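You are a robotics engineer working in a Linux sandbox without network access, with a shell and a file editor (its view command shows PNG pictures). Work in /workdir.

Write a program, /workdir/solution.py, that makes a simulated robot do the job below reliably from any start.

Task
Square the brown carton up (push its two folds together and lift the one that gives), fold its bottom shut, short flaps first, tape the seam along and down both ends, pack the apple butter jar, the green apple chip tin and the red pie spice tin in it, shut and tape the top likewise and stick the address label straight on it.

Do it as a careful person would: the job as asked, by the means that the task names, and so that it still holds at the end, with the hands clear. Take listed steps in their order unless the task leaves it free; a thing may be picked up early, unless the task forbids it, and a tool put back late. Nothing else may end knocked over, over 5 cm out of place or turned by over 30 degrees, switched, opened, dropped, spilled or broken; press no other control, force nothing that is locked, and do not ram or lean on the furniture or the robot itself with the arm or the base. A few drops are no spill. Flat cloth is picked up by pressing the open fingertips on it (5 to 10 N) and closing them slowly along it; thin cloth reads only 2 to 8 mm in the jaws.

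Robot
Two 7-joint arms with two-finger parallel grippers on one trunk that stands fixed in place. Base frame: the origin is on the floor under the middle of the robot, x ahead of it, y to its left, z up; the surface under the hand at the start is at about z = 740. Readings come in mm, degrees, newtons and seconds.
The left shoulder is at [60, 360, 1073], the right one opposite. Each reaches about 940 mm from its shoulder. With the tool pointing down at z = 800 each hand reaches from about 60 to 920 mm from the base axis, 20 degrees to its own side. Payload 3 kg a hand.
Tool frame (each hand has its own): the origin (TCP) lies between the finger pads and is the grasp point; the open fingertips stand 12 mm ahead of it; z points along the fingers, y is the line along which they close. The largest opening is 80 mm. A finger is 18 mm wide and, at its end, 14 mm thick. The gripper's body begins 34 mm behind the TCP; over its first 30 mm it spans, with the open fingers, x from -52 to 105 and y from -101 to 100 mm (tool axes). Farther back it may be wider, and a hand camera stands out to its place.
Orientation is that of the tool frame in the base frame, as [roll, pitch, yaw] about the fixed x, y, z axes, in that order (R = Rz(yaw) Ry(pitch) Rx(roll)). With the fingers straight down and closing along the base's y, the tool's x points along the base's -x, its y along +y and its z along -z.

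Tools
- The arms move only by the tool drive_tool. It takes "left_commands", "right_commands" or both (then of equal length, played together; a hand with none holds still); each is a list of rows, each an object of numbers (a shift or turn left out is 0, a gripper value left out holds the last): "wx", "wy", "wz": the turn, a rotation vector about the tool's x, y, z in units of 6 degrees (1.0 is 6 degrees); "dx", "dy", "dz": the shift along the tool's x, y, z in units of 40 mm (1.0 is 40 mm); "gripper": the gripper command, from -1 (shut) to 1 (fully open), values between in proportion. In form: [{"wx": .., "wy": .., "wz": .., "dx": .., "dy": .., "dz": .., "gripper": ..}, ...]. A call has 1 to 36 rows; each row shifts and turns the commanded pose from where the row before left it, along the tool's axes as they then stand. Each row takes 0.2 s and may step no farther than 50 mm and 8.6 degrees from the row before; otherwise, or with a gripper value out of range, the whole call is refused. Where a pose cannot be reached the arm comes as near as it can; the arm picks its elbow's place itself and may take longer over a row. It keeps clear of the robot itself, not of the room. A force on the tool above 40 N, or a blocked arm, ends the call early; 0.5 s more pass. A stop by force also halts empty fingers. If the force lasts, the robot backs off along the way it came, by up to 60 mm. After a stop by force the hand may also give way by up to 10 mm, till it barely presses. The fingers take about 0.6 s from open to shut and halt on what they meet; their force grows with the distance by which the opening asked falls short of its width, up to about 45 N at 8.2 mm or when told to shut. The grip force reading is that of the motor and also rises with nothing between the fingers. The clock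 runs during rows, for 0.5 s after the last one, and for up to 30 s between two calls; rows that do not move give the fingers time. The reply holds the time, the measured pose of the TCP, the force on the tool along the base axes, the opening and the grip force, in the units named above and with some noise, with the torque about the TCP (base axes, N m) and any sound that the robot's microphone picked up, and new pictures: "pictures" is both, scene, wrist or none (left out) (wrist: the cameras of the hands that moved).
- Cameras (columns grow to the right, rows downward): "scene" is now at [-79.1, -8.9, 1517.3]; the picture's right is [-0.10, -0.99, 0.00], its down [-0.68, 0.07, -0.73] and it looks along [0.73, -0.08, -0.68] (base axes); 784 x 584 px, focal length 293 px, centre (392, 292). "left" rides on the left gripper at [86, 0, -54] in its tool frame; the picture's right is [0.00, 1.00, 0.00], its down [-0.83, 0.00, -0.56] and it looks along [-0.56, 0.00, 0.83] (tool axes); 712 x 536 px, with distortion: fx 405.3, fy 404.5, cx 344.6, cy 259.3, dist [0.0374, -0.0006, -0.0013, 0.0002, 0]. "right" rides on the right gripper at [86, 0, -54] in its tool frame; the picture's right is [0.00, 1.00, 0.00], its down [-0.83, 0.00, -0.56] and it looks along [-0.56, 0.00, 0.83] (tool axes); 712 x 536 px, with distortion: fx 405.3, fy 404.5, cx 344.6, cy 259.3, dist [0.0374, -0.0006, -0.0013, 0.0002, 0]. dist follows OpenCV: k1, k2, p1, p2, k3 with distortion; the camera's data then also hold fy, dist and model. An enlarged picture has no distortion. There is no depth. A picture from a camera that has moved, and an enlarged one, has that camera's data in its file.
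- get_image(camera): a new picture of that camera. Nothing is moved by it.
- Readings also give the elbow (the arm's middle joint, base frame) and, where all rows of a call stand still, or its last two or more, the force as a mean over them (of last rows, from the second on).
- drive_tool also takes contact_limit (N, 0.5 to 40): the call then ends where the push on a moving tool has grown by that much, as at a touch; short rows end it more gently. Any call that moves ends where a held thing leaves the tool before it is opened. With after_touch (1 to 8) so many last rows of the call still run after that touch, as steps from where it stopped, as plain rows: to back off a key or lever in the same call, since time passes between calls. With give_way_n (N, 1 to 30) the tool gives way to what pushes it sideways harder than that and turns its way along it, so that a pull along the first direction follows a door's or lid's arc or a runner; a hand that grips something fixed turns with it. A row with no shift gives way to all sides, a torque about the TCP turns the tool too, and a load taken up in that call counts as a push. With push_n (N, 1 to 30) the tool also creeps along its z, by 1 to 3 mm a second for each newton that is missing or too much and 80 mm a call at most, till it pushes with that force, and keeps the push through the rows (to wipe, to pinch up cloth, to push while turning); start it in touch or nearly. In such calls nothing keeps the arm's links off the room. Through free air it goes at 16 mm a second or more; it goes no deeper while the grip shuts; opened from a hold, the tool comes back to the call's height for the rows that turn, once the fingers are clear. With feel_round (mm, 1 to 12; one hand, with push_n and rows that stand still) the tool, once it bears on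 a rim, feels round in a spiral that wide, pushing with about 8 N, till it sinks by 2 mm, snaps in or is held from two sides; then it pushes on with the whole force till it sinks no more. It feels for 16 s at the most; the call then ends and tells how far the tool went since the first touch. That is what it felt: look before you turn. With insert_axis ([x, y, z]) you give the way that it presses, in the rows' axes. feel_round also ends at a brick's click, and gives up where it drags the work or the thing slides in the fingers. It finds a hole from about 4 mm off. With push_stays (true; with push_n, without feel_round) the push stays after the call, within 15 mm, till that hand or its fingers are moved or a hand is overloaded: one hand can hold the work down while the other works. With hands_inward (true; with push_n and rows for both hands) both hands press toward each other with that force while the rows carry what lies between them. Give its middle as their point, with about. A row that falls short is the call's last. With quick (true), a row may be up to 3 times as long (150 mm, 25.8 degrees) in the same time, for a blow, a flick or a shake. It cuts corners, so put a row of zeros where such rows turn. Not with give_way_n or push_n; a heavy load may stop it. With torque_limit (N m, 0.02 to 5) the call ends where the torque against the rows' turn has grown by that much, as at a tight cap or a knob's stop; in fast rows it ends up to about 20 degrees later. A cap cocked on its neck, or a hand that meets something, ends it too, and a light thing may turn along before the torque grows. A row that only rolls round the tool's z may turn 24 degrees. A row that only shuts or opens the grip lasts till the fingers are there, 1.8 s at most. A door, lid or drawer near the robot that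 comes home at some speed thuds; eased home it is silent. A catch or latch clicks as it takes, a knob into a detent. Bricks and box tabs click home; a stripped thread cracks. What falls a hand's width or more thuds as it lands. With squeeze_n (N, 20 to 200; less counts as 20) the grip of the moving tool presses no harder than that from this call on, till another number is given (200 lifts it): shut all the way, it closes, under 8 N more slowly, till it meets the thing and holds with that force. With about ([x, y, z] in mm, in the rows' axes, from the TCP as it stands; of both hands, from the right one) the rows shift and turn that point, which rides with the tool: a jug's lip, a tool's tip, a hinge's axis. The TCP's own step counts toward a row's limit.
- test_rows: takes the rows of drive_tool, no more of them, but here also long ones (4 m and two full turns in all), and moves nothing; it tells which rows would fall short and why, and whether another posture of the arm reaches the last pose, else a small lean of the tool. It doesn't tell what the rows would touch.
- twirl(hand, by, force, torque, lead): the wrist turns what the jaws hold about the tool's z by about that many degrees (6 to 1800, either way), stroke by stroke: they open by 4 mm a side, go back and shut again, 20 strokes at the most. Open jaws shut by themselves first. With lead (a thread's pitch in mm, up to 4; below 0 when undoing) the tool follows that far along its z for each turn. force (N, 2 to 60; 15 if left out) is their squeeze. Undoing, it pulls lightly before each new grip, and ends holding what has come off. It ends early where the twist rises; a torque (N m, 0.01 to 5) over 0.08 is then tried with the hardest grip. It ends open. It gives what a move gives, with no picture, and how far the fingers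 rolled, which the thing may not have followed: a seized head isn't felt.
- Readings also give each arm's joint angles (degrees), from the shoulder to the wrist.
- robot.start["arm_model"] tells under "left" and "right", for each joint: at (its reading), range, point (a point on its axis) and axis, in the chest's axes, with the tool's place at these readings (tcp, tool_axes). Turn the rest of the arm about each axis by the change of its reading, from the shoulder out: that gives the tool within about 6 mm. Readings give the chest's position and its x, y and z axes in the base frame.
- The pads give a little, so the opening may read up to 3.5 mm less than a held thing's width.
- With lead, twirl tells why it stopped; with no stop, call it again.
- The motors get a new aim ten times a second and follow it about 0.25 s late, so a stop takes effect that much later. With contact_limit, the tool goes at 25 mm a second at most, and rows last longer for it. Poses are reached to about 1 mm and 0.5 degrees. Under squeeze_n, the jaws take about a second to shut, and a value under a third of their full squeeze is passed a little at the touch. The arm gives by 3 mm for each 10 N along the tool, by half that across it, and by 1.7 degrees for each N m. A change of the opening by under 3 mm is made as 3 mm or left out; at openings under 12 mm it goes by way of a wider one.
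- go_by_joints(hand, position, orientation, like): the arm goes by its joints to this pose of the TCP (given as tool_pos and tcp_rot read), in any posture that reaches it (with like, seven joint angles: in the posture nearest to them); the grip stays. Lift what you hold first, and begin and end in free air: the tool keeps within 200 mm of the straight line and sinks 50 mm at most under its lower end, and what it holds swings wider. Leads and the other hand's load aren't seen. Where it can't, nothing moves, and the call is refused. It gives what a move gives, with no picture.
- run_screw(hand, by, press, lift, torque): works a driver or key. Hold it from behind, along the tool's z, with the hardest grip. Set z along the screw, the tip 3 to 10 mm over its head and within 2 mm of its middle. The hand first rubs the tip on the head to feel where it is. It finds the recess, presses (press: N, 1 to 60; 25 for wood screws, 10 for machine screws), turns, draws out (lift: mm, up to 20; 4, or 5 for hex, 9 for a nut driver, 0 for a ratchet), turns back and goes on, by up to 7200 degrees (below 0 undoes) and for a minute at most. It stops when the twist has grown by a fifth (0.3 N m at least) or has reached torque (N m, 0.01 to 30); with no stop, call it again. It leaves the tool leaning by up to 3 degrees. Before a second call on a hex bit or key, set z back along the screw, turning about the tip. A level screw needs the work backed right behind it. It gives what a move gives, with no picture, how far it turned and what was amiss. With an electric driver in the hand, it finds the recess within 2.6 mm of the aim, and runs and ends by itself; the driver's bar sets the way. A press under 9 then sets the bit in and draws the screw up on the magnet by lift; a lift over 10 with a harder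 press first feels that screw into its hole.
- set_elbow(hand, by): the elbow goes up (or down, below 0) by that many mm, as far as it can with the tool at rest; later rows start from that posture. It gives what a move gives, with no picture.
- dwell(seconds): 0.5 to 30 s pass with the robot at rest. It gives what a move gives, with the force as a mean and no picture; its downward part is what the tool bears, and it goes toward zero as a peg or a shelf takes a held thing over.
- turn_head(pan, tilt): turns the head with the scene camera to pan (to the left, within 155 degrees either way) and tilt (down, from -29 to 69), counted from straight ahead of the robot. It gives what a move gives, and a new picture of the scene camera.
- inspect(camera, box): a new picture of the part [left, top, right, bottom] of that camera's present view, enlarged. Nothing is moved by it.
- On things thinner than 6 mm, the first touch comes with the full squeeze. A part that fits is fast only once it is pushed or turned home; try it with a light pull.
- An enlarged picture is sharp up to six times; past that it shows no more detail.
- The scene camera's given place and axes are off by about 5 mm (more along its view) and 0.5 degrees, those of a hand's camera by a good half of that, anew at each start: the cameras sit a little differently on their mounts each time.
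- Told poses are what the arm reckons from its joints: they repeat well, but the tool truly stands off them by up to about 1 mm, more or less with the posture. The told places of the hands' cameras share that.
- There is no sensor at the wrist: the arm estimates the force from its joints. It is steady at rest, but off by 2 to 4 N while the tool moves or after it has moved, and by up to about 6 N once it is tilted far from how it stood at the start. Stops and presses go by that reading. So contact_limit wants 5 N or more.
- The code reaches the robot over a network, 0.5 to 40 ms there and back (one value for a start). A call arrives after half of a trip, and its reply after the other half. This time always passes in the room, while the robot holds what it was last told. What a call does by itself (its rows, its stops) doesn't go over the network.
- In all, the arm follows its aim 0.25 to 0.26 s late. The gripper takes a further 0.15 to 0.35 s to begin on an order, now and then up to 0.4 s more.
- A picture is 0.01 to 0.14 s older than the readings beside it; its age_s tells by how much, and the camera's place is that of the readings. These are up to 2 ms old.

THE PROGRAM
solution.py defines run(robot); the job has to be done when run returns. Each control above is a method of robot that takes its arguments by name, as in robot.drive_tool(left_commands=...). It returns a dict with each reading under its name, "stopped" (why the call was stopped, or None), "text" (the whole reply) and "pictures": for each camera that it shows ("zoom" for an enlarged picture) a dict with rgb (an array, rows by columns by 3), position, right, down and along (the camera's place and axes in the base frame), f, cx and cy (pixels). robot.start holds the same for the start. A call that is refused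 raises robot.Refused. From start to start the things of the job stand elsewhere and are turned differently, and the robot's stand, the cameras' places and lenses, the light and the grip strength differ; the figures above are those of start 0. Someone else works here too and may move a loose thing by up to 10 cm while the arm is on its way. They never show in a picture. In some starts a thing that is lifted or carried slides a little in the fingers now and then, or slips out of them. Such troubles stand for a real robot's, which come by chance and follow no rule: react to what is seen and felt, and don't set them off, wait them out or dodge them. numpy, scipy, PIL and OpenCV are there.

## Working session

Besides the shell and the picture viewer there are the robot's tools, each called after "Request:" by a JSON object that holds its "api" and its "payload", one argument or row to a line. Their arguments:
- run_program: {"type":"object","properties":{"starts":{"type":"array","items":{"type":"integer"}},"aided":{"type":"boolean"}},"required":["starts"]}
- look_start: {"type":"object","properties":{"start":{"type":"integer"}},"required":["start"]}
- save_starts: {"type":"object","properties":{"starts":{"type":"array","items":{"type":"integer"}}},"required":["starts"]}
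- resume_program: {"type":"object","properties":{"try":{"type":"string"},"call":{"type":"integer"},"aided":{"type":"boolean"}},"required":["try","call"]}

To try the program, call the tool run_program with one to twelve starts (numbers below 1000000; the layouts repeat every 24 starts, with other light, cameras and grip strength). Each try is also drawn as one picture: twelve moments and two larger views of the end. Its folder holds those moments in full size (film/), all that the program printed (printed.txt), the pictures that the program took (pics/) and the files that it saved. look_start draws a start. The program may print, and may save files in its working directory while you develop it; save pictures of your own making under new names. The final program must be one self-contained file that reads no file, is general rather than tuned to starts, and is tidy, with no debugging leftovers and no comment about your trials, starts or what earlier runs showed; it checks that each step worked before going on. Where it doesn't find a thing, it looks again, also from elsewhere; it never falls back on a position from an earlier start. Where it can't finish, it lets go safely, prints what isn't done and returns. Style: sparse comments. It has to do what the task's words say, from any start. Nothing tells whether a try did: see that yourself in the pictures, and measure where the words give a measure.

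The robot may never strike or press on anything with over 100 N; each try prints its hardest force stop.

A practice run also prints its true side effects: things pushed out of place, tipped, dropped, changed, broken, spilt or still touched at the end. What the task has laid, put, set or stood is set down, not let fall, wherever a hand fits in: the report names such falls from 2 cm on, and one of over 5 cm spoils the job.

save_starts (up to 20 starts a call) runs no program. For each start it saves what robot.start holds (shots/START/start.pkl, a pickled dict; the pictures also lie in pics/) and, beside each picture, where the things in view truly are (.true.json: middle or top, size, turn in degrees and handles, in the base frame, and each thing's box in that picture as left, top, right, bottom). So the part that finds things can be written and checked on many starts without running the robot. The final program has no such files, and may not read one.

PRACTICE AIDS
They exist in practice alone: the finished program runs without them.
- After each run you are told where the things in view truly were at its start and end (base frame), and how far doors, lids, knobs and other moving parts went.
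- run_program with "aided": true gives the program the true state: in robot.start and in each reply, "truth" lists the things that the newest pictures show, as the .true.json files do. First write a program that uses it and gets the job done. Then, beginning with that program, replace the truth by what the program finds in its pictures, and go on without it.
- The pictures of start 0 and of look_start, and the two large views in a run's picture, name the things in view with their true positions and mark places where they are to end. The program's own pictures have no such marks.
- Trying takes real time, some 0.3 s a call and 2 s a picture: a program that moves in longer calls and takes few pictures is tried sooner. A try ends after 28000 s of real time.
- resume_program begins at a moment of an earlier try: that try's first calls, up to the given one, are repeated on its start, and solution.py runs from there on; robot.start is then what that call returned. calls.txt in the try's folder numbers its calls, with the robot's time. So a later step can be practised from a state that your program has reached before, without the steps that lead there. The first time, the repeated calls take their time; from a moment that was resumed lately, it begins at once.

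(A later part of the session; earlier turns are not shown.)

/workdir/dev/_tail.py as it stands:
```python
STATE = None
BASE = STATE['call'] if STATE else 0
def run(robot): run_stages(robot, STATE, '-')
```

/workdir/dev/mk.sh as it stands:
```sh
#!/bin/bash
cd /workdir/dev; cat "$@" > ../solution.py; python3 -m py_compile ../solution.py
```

```bash
cd /workdir && wc -l src/* && cat go.sh x.sh mk.sh lg.sh
```

```text
  124 src/a_math.py
   97 src/b_things.py
  299 src/c_eyes.py
  199 src/d_arms.py
   78 src/e_sight.py
  253 src/f_job.py
  169 src/g_square.py
  126 src/h_close.py
  258 src/i_tape.py
  158 src/j_pack.py
  120 src/k_label.py
   33 src/z_run.py
 1914 total
#!/bin/sh
# go.sh [last stage|-] [state json] : dev build
cd /workdir
{ if [ -n "$2" ]; then echo "STATE = _json.loads('''$(cat $2)''')"; else echo "STATE = None"; fi
  echo "BASE = STATE['call'] if STATE else 0"
  echo "def run(robot): run_stages(robot, STATE, '$1')"; } > dev/_tail.py
./mk.sh dev/log.py dev/_tail.py
[ -n "$2" ] && grep -o '"call": [0-9]*' $2; true
#!/bin/sh
# x.sh dev/file.py state.json : runs exp(job) from that state
cd /workdir; { echo "STATE = _json.loads('''$(cat $2)''')"; echo "BASE = STATE['call']"
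cat <<'F'
def run(robot):
    job = Job(Spy(robot)); restore(job, STATE)
    try: exp(job)
    except Exception as t: print('FAILED', repr(t)); log(_tb.format_exc())
F
} > dev/_tail.py; ./mk.sh dev/log.py $1 dev/_tail.py; grep -o '"call": [0-9]*' $2
#!/bin/sh
# mk.sh [extra dev files] : builds solution.py from src/ (plus dev files)
cd /workdir; cat src/[a-z]_*.py "$@" > solution.py
python3 -m py_compile solution.py
#!/bin/sh
# lg.sh RUN FROM TO [width] : compact log between two patterns (Q=1 keeps joints)
sed -n "/$2/,/$3/p" /workdir/runs/$1*/log.txt | grep -v "^  File\|^    [a-z~^]\|>home:\|>swing:" | sed 's/drive [a-z_]*:[0-9]*>//; s/_logged_box:[0-9]*>//; s/ T[-0-9.]*,[-0-9.,]*//g; s/\[[0-9.]*\] //; s/; the commanded pose.*//' | { if [ -z "$Q" ]; then sed 's/ q[-0-9,]*//g'; else cat; fi; } | cut -c1-${4:-170}
```

```bash
cd /workdir && cat src/a_math.py src/b_things.py src/d_arms.py
```

```text
"""Squares up a flat carton, tapes its bottom, packs it, tapes its top and labels it.

Lengths are in mm, angles in degrees, forces in N, all in the robot's base frame.
"""
import contextlib
import itertools
import math
from collections import namedtuple
from functools import partial

import cv2
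import numpy as np
from scipy.spatial.transform import Rotation

X, Y, Z = np.eye(3)
HANDS = ('left', 'right')
TABLE = 740.0


class Trouble(Exception):
    """A step that did not work."""


class OutOfReach(Trouble):
    """A move that the arm could not make."""


# ---------------------------------------------------------------- geometry

def V(*values):
    return np.array(values, float)


def sin(degrees):
    return math.sin(math.radians(degrees))


def cos(degrees):
    return math.cos(math.radians(degrees))


def wrap(degrees, period=360):
    return (degrees + period / 2) % period - period / 2


def unit(v):
    return v / np.linalg.norm(v, axis=-1, keepdims=True)


def heading(azimuth):
    return V(cos(azimuth), sin(azimuth), 0)


def azimuth_of(v):
    return math.degrees(math.atan2(v[1], v[0]))


def level(p, z=TABLE):
    return V(p[0], p[1], z)


def apart(p, q):
    return math.hypot(p[0] - q[0], p[1] - q[1])


def rot(axis, degrees):
    return Rotation.from_rotvec(unit(axis) * math.radians(degrees)).as_matrix()


def pose(p=(0, 0, 0), R=np.eye(3)):
    T = np.eye(4)
    T[:3, :3], T[:3, 3] = R, p
    return T


def inverse(T):
    return pose(-T[:3, :3].T @ T[:3, 3], T[:3, :3].T)


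def carry(T, points):
    return np.asarray(points, float) @ T[:3, :3].T + T[:3, 3]


def shifted(T, d):
    return pose(T[:3, 3] + d, T[:3, :3])


def turned(T, point, axis, degrees):
    R = rot(axis, degrees)
    return pose(point + R @ (T[:3, 3] - point), R @ T[:3, :3])


def aim(z, x):
    """Tool axes with the fingers along z and the camera's side as near to x as can be."""
    z = unit(z)
    x = unit(x - (x @ z) * z)
    return np.column_stack([x, np.cross(z, x), z])


def down(azimuth):
    return aim(-Z, heading(azimuth))


def gap(A, B):
    turn = Rotation.from_matrix(A[:3, :3].T @ B[:3, :3]).magnitude()
    return np.linalg.norm(A[:3, 3] - B[:3, 3]), math.degrees(turn)


def between(A, B, t):
    w = Rotation.from_matrix(A[:3, :3].T @ B[:3, :3]).as_rotvec()
    return pose(A[:3, 3] + t * (B[:3, 3] - A[:3, 3]), A[:3, :3] @ Rotation.from_rotvec(w * t).as_matrix())


def standing(place, z=TABLE):
    """The frame of a thing at place = (x, y, azimuth)."""
    return pose(level(place, z), rot(Z, place[2]))


def block(xs, ys, zs):
    return np.array([(x, y, z) for x in xs for y in ys for z in zs], float)


def drum(centre, radius, zs):
    return np.array([level(centre, z) + radius * heading(a) for z in zs for a in range(0, 360, 12)])


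# ---------------------------------------------------------------- the things

HALF_LENGTH, HALF_WIDTH, CARD = 101.7, 71.7, 3.4
LONG_HINGE, SHORT_HINGE, FLAP = 51.0, 47.3, 70.3
FAR, LEFT, NEAR, RIGHT = range(4)
OPEN, SPREAD, SPRUNG, SHUT = V(0, 0, 0, 0), V(0, -48, 0, -48), V(85, 41, 85, 41), V(90, 90, 90, 90)
LABEL_Z = TABLE + 75

# along: its place on the carton's length; tilt: how the hand leans to keep off the short flaps
Good = namedtuple('Good', 'name colour body_colour radius height lid_radius lid_height along tilt')
GOODS = (Good('apple butter jar', 'gold', 'warm', 26, 66, 24.5, 13, 64, -19),
         Good('green apple chip tin', 'green', 'green', 27, 70, 27, 24, -55, 35),
         Good('red pie spice tin', 'red', 'red', 22, 55, 22, 22, 5, 3))
OPEN_CARTON = namedtuple('Obstacle', 'radius height')(140, 175)


def carton(corner=90, plus=OPEN, minus=OPEN):
    """Walls and flaps as slabs about the carton's middle: x along the long walls, z through the tube.

    corner is the angle between the walls. plus and minus give how far the flaps at either end of z
    are folded in, for the walls at +x, +y, -x and -y.
    """
    slant = 70 * heading(corner)
    corners = [100 * X - slant, 100 * X + slant, -100 * X + slant, -100 * X - slant]
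    slabs = []
    for i in range(4):
        a, b = corners[i], corners[(i + 1) % 4]
        along, half = unit(b - a), np.linalg.norm(b - a) / 2
        out = np.cross(along, Z)
        middle = (a + b) / 2 + out * CARD / 2
        hinge = LONG_HINGE if i % 2 else SHORT_HINGE
        skin = (-CARD / 2, CARD / 2)
        slabs.append(middle + block((-half, half), skin, (-hinge, hinge)) @ np.array([along, out, Z]))
        for up, folded in ((Z, plus[i]), (-Z, minus[i])):
            axes = np.array([along, cos(folded) * out + sin(folded) * up, cos(folded) * up - sin(folded) * out])
            slabs.append(middle + hinge * up + block((3 - half, half - 3), skin, (0, FLAP)) @ axes)
    return slabs


def placed(T, solids):
    return [carry(T, solid) for solid in solids]


def lying_carton(place, corner):
    """On a long wall; place gives the tube's middle and the way from the left fold to the right one."""
    return placed(standing(place, TABLE + CARD + 70 * sin(corner)) @ pose(R=rot(X, 90)), carton(corner))


def flat_carton(place):
    return lying_carton(place, 2)


def standing_carton(place, flaps, corner, bottom_up):
    """Bottom up, it stands on its open top flaps; else on its shut bottom."""
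    z = TABLE + LONG_HINGE + (FLAP if bottom_up else CARD / 2)
    return placed(standing(place, z), carton(corner, flaps, OPEN if bottom_up else SHUT))


def carton_on_end(place, flaps):
    """Standing on a short wall, its shut bottom ahead."""
    return placed(standing(place, TABLE + HALF_LENGTH + CARD / 2) @ pose(R=rot(Y, 90)), carton(90, SHUT, flaps))


def lid(good, place):
    return [drum(place, good.lid_radius, (TABLE + good.height - good.lid_height, TABLE + good.height - 0.5))]


def fallen_frame(good, place):
    """place gives the middle of a good that lies on its side, and the way from its lid to its foot."""
    return standing(place, TABLE + good.radius) @ pose(good.height / 2 * X, rot(Y, -90))


def fallen_good(good, place):
    """Its parts on either side of the paper band."""
    top = drum((0, 0), good.lid_radius, (0.6 * good.height, good.height - 0.5))
    return placed(fallen_frame(good, place), [top, drum((0, 0), good.radius, (1, 13))])


def gun_frame(place):
    """x runs from the handle to the roller, y to the side of the roll."""
    return standing(place, TABLE + 29)


def gun_red_parts(place):
    handle = np.vstack([block((-150.5, -18.5), (-24.6, -12.2), (-14, 10)), block((-146.5, -22.5), (-28.6, -8.2), (-14, 10)),
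                        block((-146.5, -22.5), (-24.6, -12.2), (-18, 14))])
    return placed(gun_frame(place), [handle, drum((37.1, 9), 37.6, (24,))])


def label_sheet(place):
    return placed(standing(place, LABEL_Z), [block((-57, 57), (-38, 38), (0,))])


def feeder_outline(label):
    return carry(standing(label), block((-34, 86), (-59, 59), (0,)))


# ---------------------------------------------------------------- the arms

SHOULDER = V(60, -360, 1073)  # the right one; the left arm and its joint angles are its mirror image
LOWEST = V(-164, -99, -164, 6, -164, -33, -209)
HIGHEST = V(164, 99, 164, 174, 164, 179, 119)
HOME = {'left': pose((450, 450, 1050), down(180)), 'right': pose((450, -450, 1050), down(180))}
ASIDE = pose((280, -740, 1150), down(120))  # where the right hand waits while the left one works on its side
HOME_JOINTS = V(-13, -25, 0, 147, 0, 58, -13)
GIVE = 0.45  # mm that the arm yields for each newton
TIP = 12  # from the TCP to the fingertips


def postures(hand, T):
    """The elbow-up joint angles that reach T, and how far each set stays from its limits."""
    def dot(a, b):
        return (a * b).sum(-1, keepdims=True)

    def angle(a, b, axis):
        return np.arctan2(dot(np.cross(a, b), axis), dot(a, b))

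    if hand == 'left':
        T = np.diag([1, -1, 1, 1]) @ T @ np.diag([1, -1, 1, 1])
    q7 = np.radians(np.arange(LOWEST[6], HIGHEST[6], 3))[:, None]
    x, y, z = T[:3, :3].T
    offset = np.sin(q7) * y - np.cos(q7) * x
    wrist = T[:3, 3] - 210.4 * z - 88 * offset
    back = SHOULDER - wrist
    span, upper, fore = np.sqrt(dot(back, back)), math.hypot(316, 82.5), math.hypot(384, 82.5)
    found = []
    with np.errstate(invalid='ignore'):
        q4 = (2 * math.pi - math.atan2(316, 82.5) - math.atan2(384, 82.5)
              - np.arccos((upper ** 2 + fore ** 2 - span ** 2) / (2 * upper * fore)))
        off_line = np.arccos((fore ** 2 + span ** 2 - upper ** 2) / (2 * fore * span)) + math.atan2(82.5, 384)
        spread = np.arccos(-np.cos(off_line) * span / np.hypot(dot(back, z), dot(back, offset)))
        for side in (1, -1):
            q6 = (np.arctan2(dot(back, offset), dot(back, z)) + side * spread + math.pi / 2) % math.tau - math.pi / 2
            forearm = np.cos(q6) * z + np.sin(q6) * offset
            inward = unit(back - dot(back, forearm) * forearm)
            upper_arm, elbow_axis = np.cos(q4) * forearm - np.sin(q4) * inward, np.cross(forearm, inward)
            lean = np.where(upper_arm[:, :1] < 0, -1, 1)
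            q1 = np.arctan2(lean * upper_arm[:, 1:2], lean * upper_arm[:, :1])
            q3 = angle(np.hstack([-np.sin(q1), np.cos(q1), 0 * q1]), elbow_axis, upper_arm)
            q5 = angle(elbow_axis, np.cross(offset, z), forearm)
            found.append(np.degrees(np.hstack([q1, lean * np.arccos(upper_arm[:, 2:]), q3, q4, q5, q6, q7])))
    q = np.vstack(found)
    q = q[np.isfinite(q).all(1)]
    q = q[(abs(q[:, 1]) < 92) & (abs(q[:, 2]) < 110)]
    return q, np.minimum(np.minimum(q - LOWEST, HIGHEST - q).min(1), q[:, 3] - 30)


def leeway(hand, *poses):
    """Degrees to the nearest joint limit at the worst of the poses, in postures like the usual one."""
    def best(q, margin):
        return margin[(abs(q[:, 2]) < 45) & (abs(q[:, 4]) < 100)].max(initial=-1)
    return min(best(*postures(hand, T)) for T in poses)


def wrist_over(hand, T):
    """The leeway and the joint angles of the best posture with the wrist turned over and the elbow out."""
    return max(((margin, q.tolist()) for q, margin in zip(*postures(hand, T)) if q[4] < -60 and min(q[1], q[2]) > 0),
               default=(-90, HOME_JOINTS))


class Arms:
    def __init__(self, robot):
        self.robot, self.last, self.snaps = robot, robot.start, 0
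        self.aimed = {hand: self.pose(hand) for hand in HANDS}

    def pose(self, hand):
        turn = Rotation.from_euler('xyz', self.last[hand + '_tcp_rot'], degrees=True)
        return pose(self.last[hand + '_tool_pos'], turn.as_matrix())

    def force(self, hand):
        return V(*self.last[hand + '_force'])

    def opening(self, hand):
        return self.last[hand + '_opening']

    def squeeze(self, hand):
        return self.last[hand + '_grasp_force']

    def joints(self, hand):
        return V(*self.last[hand + '_joint angles'])

    def call(self, name, **arguments):
        try:
            self.last = getattr(self.robot, name)(**arguments)
        except self.robot.Refused as refusal:
            raise OutOfReach(f'the robot refused a move ({refusal})') from None
        self.snaps += self.last['text'].count('snap')
        return self.last

    def sync(self, *hands):
        for hand in hands or HANDS:
            self.aimed[hand] = self.pose(hand)

    def rows(self, ways, step, turn):
        """Rows of equal number that take each hand through its poses."""
        rows, now = {hand: [] for hand in ways}, dict(self.aimed)
        for leg in range(max(map(len, ways.values()))):
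            goal = {hand: way[leg] if leg < len(way) else now[hand] for hand, way in ways.items()}
            gaps = [gap(now[hand], goal[hand]) for hand in ways]
            n = max(1, math.ceil(max(max(mm / step, degrees / turn) for mm, degrees in gaps) - 1e-6))
            for hand in ways:
                path = [between(now[hand], goal[hand], k / n) for k in range(n + 1)]
                for A, B in zip(path, path[1:]):
                    D = inverse(A) @ B
                    values = [*D[:3, 3] / 40, *Rotation.from_matrix(D[:3, :3]).as_rotvec(degrees=True) / 6]
                    rows[hand].append(dict(zip(('dx', 'dy', 'dz', 'wx', 'wy', 'wz'), map(float, values))))
            now.update(goal)
        return rows, now

    def move(self, left=None, right=None, step=40, turn=8, jaws=None, wait=0, **options):
        """Takes one or both hands through poses, at most step mm and turn degrees in a row.

        Returns whether a contact_limit ended the move; any other stop is trouble.
        """
        jaws = jaws or {}
        ways = {hand: [] for hand in jaws}
        for hand, way in zip(HANDS, (left, right)):
            if way is not None:
                ways[hand] = [way] if isinstance(way, np.ndarray) else list(way)
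        rows, goal = self.rows(ways, step, turn)
        for hand in ways:
            rows[hand] += [{'dx': 0.0} for _ in range(max(wait, 0 if rows[hand] else 1))]
            if hand in jaws:
                rows[hand][0]['gripper'] = float(np.clip(jaws[hand] / 40 - 1, -1, 1))
        for first in range(0, len(rows[hand]), 36):
            reply = self.call('drive_tool', **{h + '_commands': rows[h][first:first + 36] for h in ways}, **options)
            if 'out of reach' in reply['text']:
                self.sync(*ways)
                raise OutOfReach('a pose was out of reach')
            if reply['stopped']:
                self.sync(*ways)
                if 'contact_limit' not in options:
                    raise Trouble(reply['stopped'])
                return True
        for hand in ways:
            along = goal[hand][:3, 2]
            crept = (self.pose(hand) - goal[hand])[:3, 3] @ along + GIVE * options.get('push_n', 0)
            self.aimed[hand] = shifted(goal[hand], crept * along) if 'push_n' in options else goal[hand]
        return False

    def go(self, hand, way, jaws=None, **options):
        return self.move(**{hand: way}, jaws=None if jaws is None else {hand: jaws}, **options)

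    def grip(self, hand, opening, wait=2):
        self.move(jaws={hand: opening}, wait=wait)
        return self.opening(hand)

    def reaches(self, hand, way):
        rows, _ = self.rows({hand: way}, 60, 20)
        return 'fall short' not in self.robot.test_rows(**{hand + '_commands': rows[hand]})['text']

    def swing(self, hand, T, like):
        """Goes through free air to T, into the posture nearest to those joint angles."""
        orientation = Rotation.from_matrix(T[:3, :3]).as_euler('xyz', degrees=True)
        reply = self.call('go_by_joints', hand=hand, position=T[:3, 3].tolist(), orientation=orientation.tolist(),
                          like=[float(q) for q in like])
        self.sync(hand)
        if reply['stopped']:
            raise Trouble(reply['stopped'])

    def home(self, *hands):
        """Rises clear of the work and goes to the side, where the head camera sees past the arm."""
        def away(hand):
            return max(gap(self.pose(hand), HOME[hand])) > 4

        hands, ways = hands or HANDS, {}
        for hand in filter(away, hands):
            T = self.aimed[hand]
            if apart(T[:3, 3], HOME[hand][:3, 3]) > 20 and T[2, 3] < 1010:
                ways[hand] = [pose(level(T[:3, 3], 1020), T[:3, :3])]
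            if abs(self.joints(hand)[4]) < 75:
                ways[hand] = ways.get(hand, []) + [HOME[hand]]
        if ways:
            with contextlib.suppress(OutOfReach):
                self.move(**ways, wait=1)
            self.sync(*ways)
        for hand in hands:
            if away(hand) or abs(self.joints(hand) - HOME_JOINTS).max() > 30:
                self.swing(hand, HOME[hand], HOME_JOINTS)

    def let_go(self):
        """Sets down whatever a hand holds, opens both and takes them clear, as far as they will go."""
        self.sync()
        for hand in HANDS:
            with contextlib.suppress(Trouble):
                T = self.aimed[hand]
                if self.squeeze(hand) > 12 and self.opening(hand) > 1.2:
                    self.go(hand, pose(level(T[:3, 3], TABLE + 35), T[:3, :3]), step=5, contact_limit=6)
                    self.grip(hand, self.opening(hand) + 20)
                if apart(T[:3, 3], HOME[hand][:3, 3]) > 20:
                    self.go(hand, shifted(self.aimed[hand], -60 * T[:3, 2]), step=10)
        for hand in HANDS:
            with contextlib.suppress(Trouble):
                self.home(hand)
```

```bash
cd /workdir && cat src/c_eyes.py src/e_sight.py
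```

```text
# ---------------------------------------------------------------- pictures

class Lens:
    """What is learnt about a camera: the table's colour in it and the error of its told place."""

    def __init__(self, mm, degrees):
        self.grey = V(150, 150, 150)
        self.error = np.zeros(6)
        self.doubt = V(mm, mm, mm, degrees, degrees, degrees)


class View:
    def __init__(self, picture, lens):
        self.lens, self.f, self.centre = lens, picture['f'], V(picture['cx'], picture['cy'])
        rgb = np.ascontiguousarray(picture['rgb'], np.uint8)
        if picture.get('dist') is not None:
            def matrix(fy):
                return np.array([[self.f, 0, picture['cx']], [0, fy, picture['cy']], [0, 0, 1]], float)
            rgb = cv2.undistort(rgb, matrix(picture['fy']), V(*picture['dist']), None, matrix(self.f))
        self.rgb = cv2.GaussianBlur(rgb.astype(np.float32), (0, 0), 0.7)
        self.size = V(rgb.shape[1], rgb.shape[0])
        axes = np.column_stack([picture['right'], picture['down'], picture['along']])
        self.told = pose(picture['position'], Rotation.from_matrix(axes).as_matrix())

    def frame(self):
        error = self.lens.error
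        return self.told @ pose(error[:3], Rotation.from_rotvec(error[3:], degrees=True).as_matrix())

    def project(self, points):
        p = carry(inverse(self.frame()), points)
        return self.centre + self.f * p[..., :2] / np.maximum(p[..., 2:], 1)

    def shows(self, uv, border=0):
        return ((uv >= border) & (uv <= self.size - 1 - border)).all(-1)

    def pixels_per_mm(self, point):
        return self.f / np.linalg.norm(point - self.told[:3, 3])

    def tone(self, colour):
        """How much each pixel is of that colour, from 0 to 1."""
        r, g, b = np.moveaxis(self.rgb / self.lens.grey.astype(np.float32), -1, 0)
        total = r + g + b + 0.4

        def ramp(value, low, high):
            return np.clip((value - low) / (high - low), 0, 1)

        warm = (r - b) / total
        if colour == 'warm':
            return ramp(warm, 0.06, 0.14)
        if colour == 'card':
            return ramp(warm, 0.04, 0.15) * ramp((g - b) / total, 0.01, 0.05)
        if colour == 'gold':
            return ramp((np.minimum(r, g) - b) / total, 0.13, 0.21) * ramp(g / (r + 0.01), 0.66, 0.74)
        if colour == 'green':
            return ramp((g - np.maximum(r, b)) / total, 0.03, 0.15)
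        if colour == 'red':
            return ramp((r - 1.6 * np.maximum(g, b)) / total, 0.03, 0.2)
        if colour == 'white':
            return ramp(np.minimum(r, np.minimum(g, b)), 0.3, 1.8)
        if colour == 'paper':
            return ramp(warm, 0.02, 0.04) * ramp(warm, 0.13, 0.11) * ramp(g, 0.85, 1.0)
        if colour == 'dim':
            return ramp(g, 0.8, 0.72) * ramp(warm, 0.13, 0.1)
        if colour == 'dark':
            return ramp(g, 0.6, 0.5) * ramp(warm, 0.015, -0.015)
        return ramp(abs(warm), 0.06, 0.04) * ramp(g, 0.72, 0.8)

    def learn_grey(self, points):
        """Takes the commonest colour at these points for the table's."""
        uv = self.project(points)
        colours = sample(self.rgb, uv[self.shows(uv, 4)][None])[0] + 1
        casts = colours / colours.sum(1, keepdims=True)
        plain = np.linalg.norm(casts - 1 / 3, axis=1) < 0.07
        near = np.linalg.norm(casts - np.median(casts[plain], axis=0), axis=1) < 0.015
        self.lens.grey = np.median(colours[near], axis=0)


def sample(image, uv):
    uv = uv.astype(np.float32)
    return cv2.remap(image, uv[..., 0], uv[..., 1], cv2.INTER_LINEAR, borderValue=0)


class Plan:
    """A level grid of points, for seeing a picture from straight above."""

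    def __init__(self, xs, ys, z, cell=2):
        self.xs, self.ys, self.cell = np.arange(*xs, cell), np.arange(*ys, cell), cell
        self.points = block(self.xs, self.ys, (z,)).reshape(len(self.xs), len(self.ys), 3)

    def tone(self, view, colour):
        return sample(view.tone(colour), view.project(self.points))

    def blobs(self, mask, least, opening=6, closing=0):
        """The points of each patch of at least that area, largest first."""
        mask = mask.astype(np.uint8)
        for operation, mm in ((cv2.MORPH_CLOSE, closing), (cv2.MORPH_OPEN, opening)):
            mask = cv2.morphologyEx(mask, operation, np.ones((int(mm / self.cell) | 1,) * 2, np.uint8))
        _, labels, stats, _ = cv2.connectedComponentsWithStats(mask, connectivity=4)
        areas = stats[1:, cv2.CC_STAT_AREA] * self.cell ** 2
        return [self.points[labels == i + 1][:, :2] for i in np.argsort(-areas) if areas[i] >= least]


def rectangle(points):
    """Middle, azimuth of the long side, length and width of the least rectangle round the points."""
    middle, (a, b), azimuth = cv2.minAreaRect(points.astype(np.float32))
    return V(*middle), azimuth + (90 if b > a else 0), max(a, b), min(a, b)


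def silhouette(view, solids):
    cover = np.zeros(view.rgb.shape[:2], np.uint8)
    for solid in solids:
        hull = cv2.convexHull(np.clip(view.project(solid), -2e3, 4e3).astype(np.float32))
        cv2.fillConvexPoly(cover, np.round(hull * 16).astype(np.int32), 1, shift=4)
    return cover


class Outline:
    """Points on the outline of convex solids, each matched to the picture's nearest falling edge."""

    def __init__(self, view, tone, solids, reach):
        self.view, corners = view, np.vstack(solids)
        self.scale = view.pixels_per_mm(corners.mean(0))
        uv = view.project(corners)
        spacing = max(3, np.ptp(uv, axis=0).sum() / 150)
        rows, first = [], 0
        for solid in solids:
            hull = first + cv2.convexHull(uv[first:first + len(solid)].astype(np.float32), returnPoints=False)[:, 0]
            for i, j in zip(hull, np.roll(hull, -1)):
                n = min(200, int(np.linalg.norm(uv[j] - uv[i]) / spacing + 0.7))
                rows += [(i, j, (k + 0.5) / n) for k in range(n)]
            first += len(solid)
        rows = np.array(rows).reshape(-1, 3)
        self.i, self.j, self.t = rows[:, 0].astype(int), rows[:, 1].astype(int), rows[:, 2:]
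        self.normal = unit(uv[self.j] - uv[self.i])[:, ::-1] * V(1, -1)
        here = self.points(corners)
        beyond = here[:, None] + V(2, 2 + 4 * self.scale)[:, None] * self.normal[:, None]
        keep = view.shows(here, 8) & ~sample(silhouette(view, solids), beyond).any(1)
        self.count = max(keep.sum(), 1)
        offsets = np.arange(-reach * self.scale - 2, reach * self.scale + 2.1, 0.5)
        profile = sample(tone, here[:, None] + offsets[:, None] * self.normal[:, None])
        fall, offsets = np.maximum(profile[:, :-6] - profile[:, 6:], 0), offsets[3:-3]
        peak = (fall * (1 - 0.4 * abs(offsets) / offsets[-1])).argmax(1)
        strength = fall[np.arange(len(fall)), peak]
        weight = np.maximum(fall - strength[:, None] / 2, 0) * (abs(offsets - offsets[peak, None]) < 3.1) + 1e-9
        self.edge = here + ((weight @ offsets) / weight.sum(1))[:, None] * self.normal
        self.keep = keep & (strength > 0.25 * np.ptp(np.percentile(profile, (5, 95))) + 0.04) & view.shows(self.edge, 6)

    def points(self, corners):
        return self.view.project(corners[self.i] * (1 - self.t) + corners[self.j] * self.t)

    def misfit(self, corners):
        return ((self.points(corners) - self.edge) * self.normal).sum(1)[self.keep] / self.scale


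def fit(shape, start, views, colour, reaches=(14, 6, 3, 2), lenses=(), doubt=30):
    """Fits the parameters of shape, and the errors of the given lenses, to its outline in the views.

    Returns the parameters and the share of the outline that matches, in the worst view.
    """
    n, tones = len(start), [view.tone(colour) for view in views]
    prior = np.concatenate([start, np.zeros(6 * len(lenses))])
    doubts = np.concatenate([np.broadcast_to(doubt, n)] + [lens.doubt for lens in lenses])
    p = np.concatenate([start] + [lens.error for lens in lenses])

    def corners(q):
        for k, lens in enumerate(lenses):
            lens.error = q[n + 6 * k:n + 6 * k + 6]
        return np.vstack(shape(q[:n]))

    def misfit(q):
        points = corners(q)
        return np.concatenate([outline.misfit(points) for outline in outlines])

    for reach in reaches:
        outlines = [Outline(view, tone, shape(p[:n]), reach) for view, tone in zip(views, tones)]
        r = misfit(p)
        J = np.column_stack([(misfit(p + 0.05 * axis) - r) / 0.05 for axis in np.eye(len(p))])
        step = np.zeros(len(p))
        for width in np.geomspace(reach, reach / 4, 5):
            weighted = J.T * (0.4 / (1 + ((r + J @ step) / width) ** 2))
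            step = np.linalg.solve(weighted @ J + np.diag(doubts ** -2.0), -weighted @ r - (p - prior) / doubts ** 2)
        p = p + step
        points = corners(p)
    return p[:n], min((abs(o.misfit(points)) < 1.2 + 0.7 / o.scale).sum() / o.count for o in outlines)


def best_fit(shape, starts, view, colour, least, **options):
    fits = [fit(shape, start, [view], colour, **options) for start in starts]
    place, share = max(fits, key=lambda f: f[1], default=(None, 0))
    return place if share >= least else None


def share_of(view, colour, points):
    return float(sample(view.tone(colour), view.project(points)[None]).mean())


# ---------------------------------------------------------------- finding things

Table = namedtuple('Table', 'front left leaflet')


def find_table(view):
    view.learn_grey(Plan((560, 800), (-560, 480), TABLE, 8).points.reshape(-1, 3))
    plan = Plan((200, 1150), (-700, 900), TABLE, 4)
    bare, dim = plan.tone(view, 'table') > 0.5, plan.tone(view, 'dim') > 0.5
    ahead = abs(plan.ys) < 300
    under = (dim[:, ahead].sum(1) > 4 * bare[:, ahead].sum(1)) & (dim[:, ahead].mean(1) > 0.35) & (plan.xs < 640)
    front = plan.xs[under].max(initial=plan.xs[0]) + 8
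    strip = bare[(plan.xs > front + 10) & (plan.xs < front + 100)].mean(0) > 0.3
    off = np.convolve(strip, np.ones(20), 'full')[19:] == 0
    left = plan.ys[np.argmax(off & (plan.ys > 350))] - 4
    behind = (plan.points[..., 0] > front + 250) & (plan.points[..., 0] < front + 620) & (abs(plan.points[..., 1]) < 450)
    sheets = plan.blobs((plan.tone(view, 'paper') > 0.5) & behind, 8000, 20, 12)
    leaflet = cv2.convexHull(sheets[0].astype(np.float32))[:, 0] if sheets else None
    return Table(front, left, leaflet)


def table_plan(table, z):
    return Plan((table.front - 70, table.front + 600), (table.left - 1320, table.left + 10), z)


def find_flat_carton(view, table):
    """The slots between the upper layer's flaps lie nearer to the left fold, which tells the ends apart."""
    def slots(place):
        across = [*range(-110, -60, 3), *range(60, 110, 3)]
        points = carry(standing(place, TABLE + 12), block(range(-44, -15), across, (0,))).reshape(29, -1, 3)
        shades = sample(view.rgb[..., 0], view.project(points)).mean(1)
        return 1 - shades.min() / (np.median(shades) + 1)

    plan = table_plan(table, TABLE + 9)
    card = (plan.tone(view, 'card') > 0.5) & (plan.points[..., 0] > table.front - 15)
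    for blob in plan.blobs(card, 45000, 30, 10)[:2]:
        middle, azimuth, _, _ = rectangle(blob)
        starts = [V(*middle, wrap(azimuth + turn)) for turn in (0, 90, 180, 270)]
        fits = [fit(flat_carton, start, [view], 'card', (25, 14, 6, 3, 2)) for start in starts]
        place, share = max(fits, key=lambda f: min(f[1], 0.5) + slots(f[0]))
        if share > 0.4 and slots(place) > 0.15:
            return place
    return None


def find_good(view, table, good, gun):
    """Its place (x, y) if it stands, or (x, y, azimuth) if it has fallen over."""
    def patches(z, least, opening):
        plan = table_plan(table, TABLE + z)
        middles = [blob.mean(0) for blob in plan.blobs(plan.tone(view, good.colour) > 0.5, least, opening)]
        return [p for p in middles if apart(p, gun) > 170][:5]

    def band(T, z, colour):
        facing = azimuth_of(carry(inverse(T), view.told[:3, 3]))
        return share_of(view, colour, carry(T, [good.radius * heading(facing + a) + z * Z for a in range(-40, 41, 10)]))

    def banded(place):
        T, depth = fallen_frame(good, place), good.lid_height - 4.5
        lid_first = band(T, good.height - depth, good.colour) > band(T, depth, good.colour) + 0.3
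        return lid_first and band(T, 8, good.body_colour) > band(T, 24, good.body_colour) + 0.2

    upright = best_fit(partial(lid, good), patches(good.height - 8, 900, 14), view, good.colour, 0.6)
    if upright is not None and band(pose(level(upright)), 8, good.body_colour) > 0.3:
        return upright
    starts = [V(*p + 20 * heading(a)[:2], a) for p in patches(good.radius + 10, 200, 6)[:3] for a in range(0, 360, 30)]
    fits = [fit(partial(fallen_good, good), start, [view], good.body_colour, (20, 12, 6, 3, 2)) for start in starts]
    place, share = max((f for f in fits if banded(f[0])), key=lambda f: f[1], default=(None, 0))
    return place if share > (0.5 if upright is None else 0.7) else upright


def find_gun(view, table):
    plan = table_plan(table, TABLE + 50)
    blobs = plan.blobs(plan.tone(view, 'red') > 0.5, 1500, 8)[:6]
    starts = []
    for hub in blobs:
        for handle in blobs:
            way = hub.mean(0) - handle.mean(0)
            if 100 < np.linalg.norm(way) < 165 and rectangle(handle)[2] > 100:
                azimuth = azimuth_of(way) + wrap(rectangle(handle)[1] - azimuth_of(way), 180)
                starts.append(V(*(hub.mean(0) - (rot(Z, azimuth) @ V(37, 9, 0))[:2]), azimuth))
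    return best_fit(gun_red_parts, starts, view, 'red', 0.6)


def find_label(view, table):
    """The label's middle and the azimuth from its free end to the end that lies on the feeder."""
    plan = table_plan(table, LABEL_Z)
    dark, white = plan.tone(view, 'dark') > 0.5, plan.tone(view, 'white')
    for feeder in plan.blobs(dark & (plan.points[..., 0] > table.front + 5), 3000, 8, 6)[:4]:
        hull = cv2.convexHull(feeder.astype(np.float32))
        if cv2.contourArea(hull) > 35000:
            continue
        near = np.linalg.norm(plan.points[..., :2] - hull[:, 0].mean(0), axis=-1) < 130
        for sheet in plan.blobs(near & (white > 0.85 * np.percentile(white[near], 95)), 4000, 10, 14)[:1]:
            middle, azimuth, _, _ = rectangle(sheet)
            place = best_fit(label_sheet, [V(*middle, azimuth)], view, 'white', 0.6, reaches=(5, 3, 2))
            if place is not None:
                ends = [share_of(view, 'dark', carry(standing(place, LABEL_Z), block((x,), range(-45, 46, 5), (0,))))
                        + share_of(view, 'dark', carry(standing(place, LABEL_Z), block((x * 0.8,), (-48, 48), (0,))))
                        for x in (-66, 66)]
                return V(*place[:2], wrap(place[2] + (0 if ends[1] > ends[0] else 180)))
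    return None


# ---------------------------------------------------------------- looking

def camera_over(point, height, back, azimuth=180):
    """A hand pose whose camera is that far above the table and looks at the point from that azimuth."""
    return pose(level(point, TABLE + height - 54) + (back - 86) * heading(azimuth), down(azimuth))


class Eyes:
    def __init__(self, arms):
        self.arms = arms
        self.lenses = {'scene': Lens(6, 0.6), 'left': Lens(3, 0.35), 'right': Lens(3, 0.35)}
        self.wide = self.table = None

    def look(self, camera):
        return View(self.arms.robot.get_image(camera=camera)['pictures'][camera], self.lenses[camera])

    def zoom(self, points):
        """An enlarged picture from the head that takes in these points."""
        uv = self.wide.project(points)
        size = self.wide.size
        half = size * np.clip((np.ptp(uv, axis=0) / size).max(), 1 / 6, 1) / 2
        middle = np.clip((uv.min(0) + uv.max(0)) / 2, half, size - half)
        reply = self.arms.robot.inspect(camera='scene', box=[*(middle - half).tolist(), *(middle + half).tolist()])
        return View(reply['pictures']['zoom'], self.lenses['scene'])

    def zoom_at(self, point, radius, height=0):
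        return self.zoom(level(point) + block((-radius, radius), (-radius, radius), (0, height)))

    def zoom_across(self, right, left):
        return self.zoom(block((self.table.front - 20, self.table.front + 560), (right, left), (TABLE,)))

    def look_over(self, hand, point, height, back, azimuth=180):
        self.arms.go(hand, camera_over(point, height, back, azimuth), jaws=80, wait=2)
        return self.look(hand)

    def survey(self):
        """Finds the table and the flat carton, and uses the carton to true up all three cameras."""
        for pan, tilt in ((0, 45), (0, 52), (8, 40)):
            reply = self.arms.call('turn_head', pan=pan, tilt=tilt)
            self.wide = View(reply['pictures']['scene'], self.lenses['scene'])
            self.table = find_table(self.wide)
            place = find_flat_carton(self.wide, self.table)
            if place is not None:
                break
        else:
            raise Trouble('the flat carton is not to be seen')
        views = [self.zoom_at(place, 210)]
        around = Plan((self.table.front + 10, place[0] + 200), (place[1] - 350, place[1] + 350), TABLE, 8).points
        for hand, side in (('left', 105), ('right', 255)):
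            views += [self.look_over(hand, place, 360, 200, azimuth) for azimuth in (180, side)]
            views[-2].learn_grey(around.reshape(-1, 3))
            self.arms.home(hand)
        lenses = list(self.lenses.values())
        place, share = fit(flat_carton, place, views, 'card', (28, 14, 6, 3, 2, 2), lenses)
        if share < 0.7:
            for lens in lenses:
                lens.error = np.zeros(6)
            raise Trouble('the cameras do not agree on where the carton lies')
        self.table = find_table(self.wide)
        return place

    def search(self, name, finder, hand):
        """Looks for a thing with the head, and then from above with that hand."""
        table, side = self.table, 1 if hand == 'left' else -1
        self.arms.home()
        halves = [(-150, table.left), (table.left - 1300, 0)][::side]
        for half in halves:
            place = finder(self.zoom_across(*half), table)
            if place is not None:
                return place
        for y in (500, 250, 0):
            place = finder(self.look_over(hand, (min(table.front + 230, 760), side * y), 380, 230), table)
            if place is not None:
                self.arms.home(hand)
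                return place
        raise Trouble(f'the {name} is not to be seen')
```

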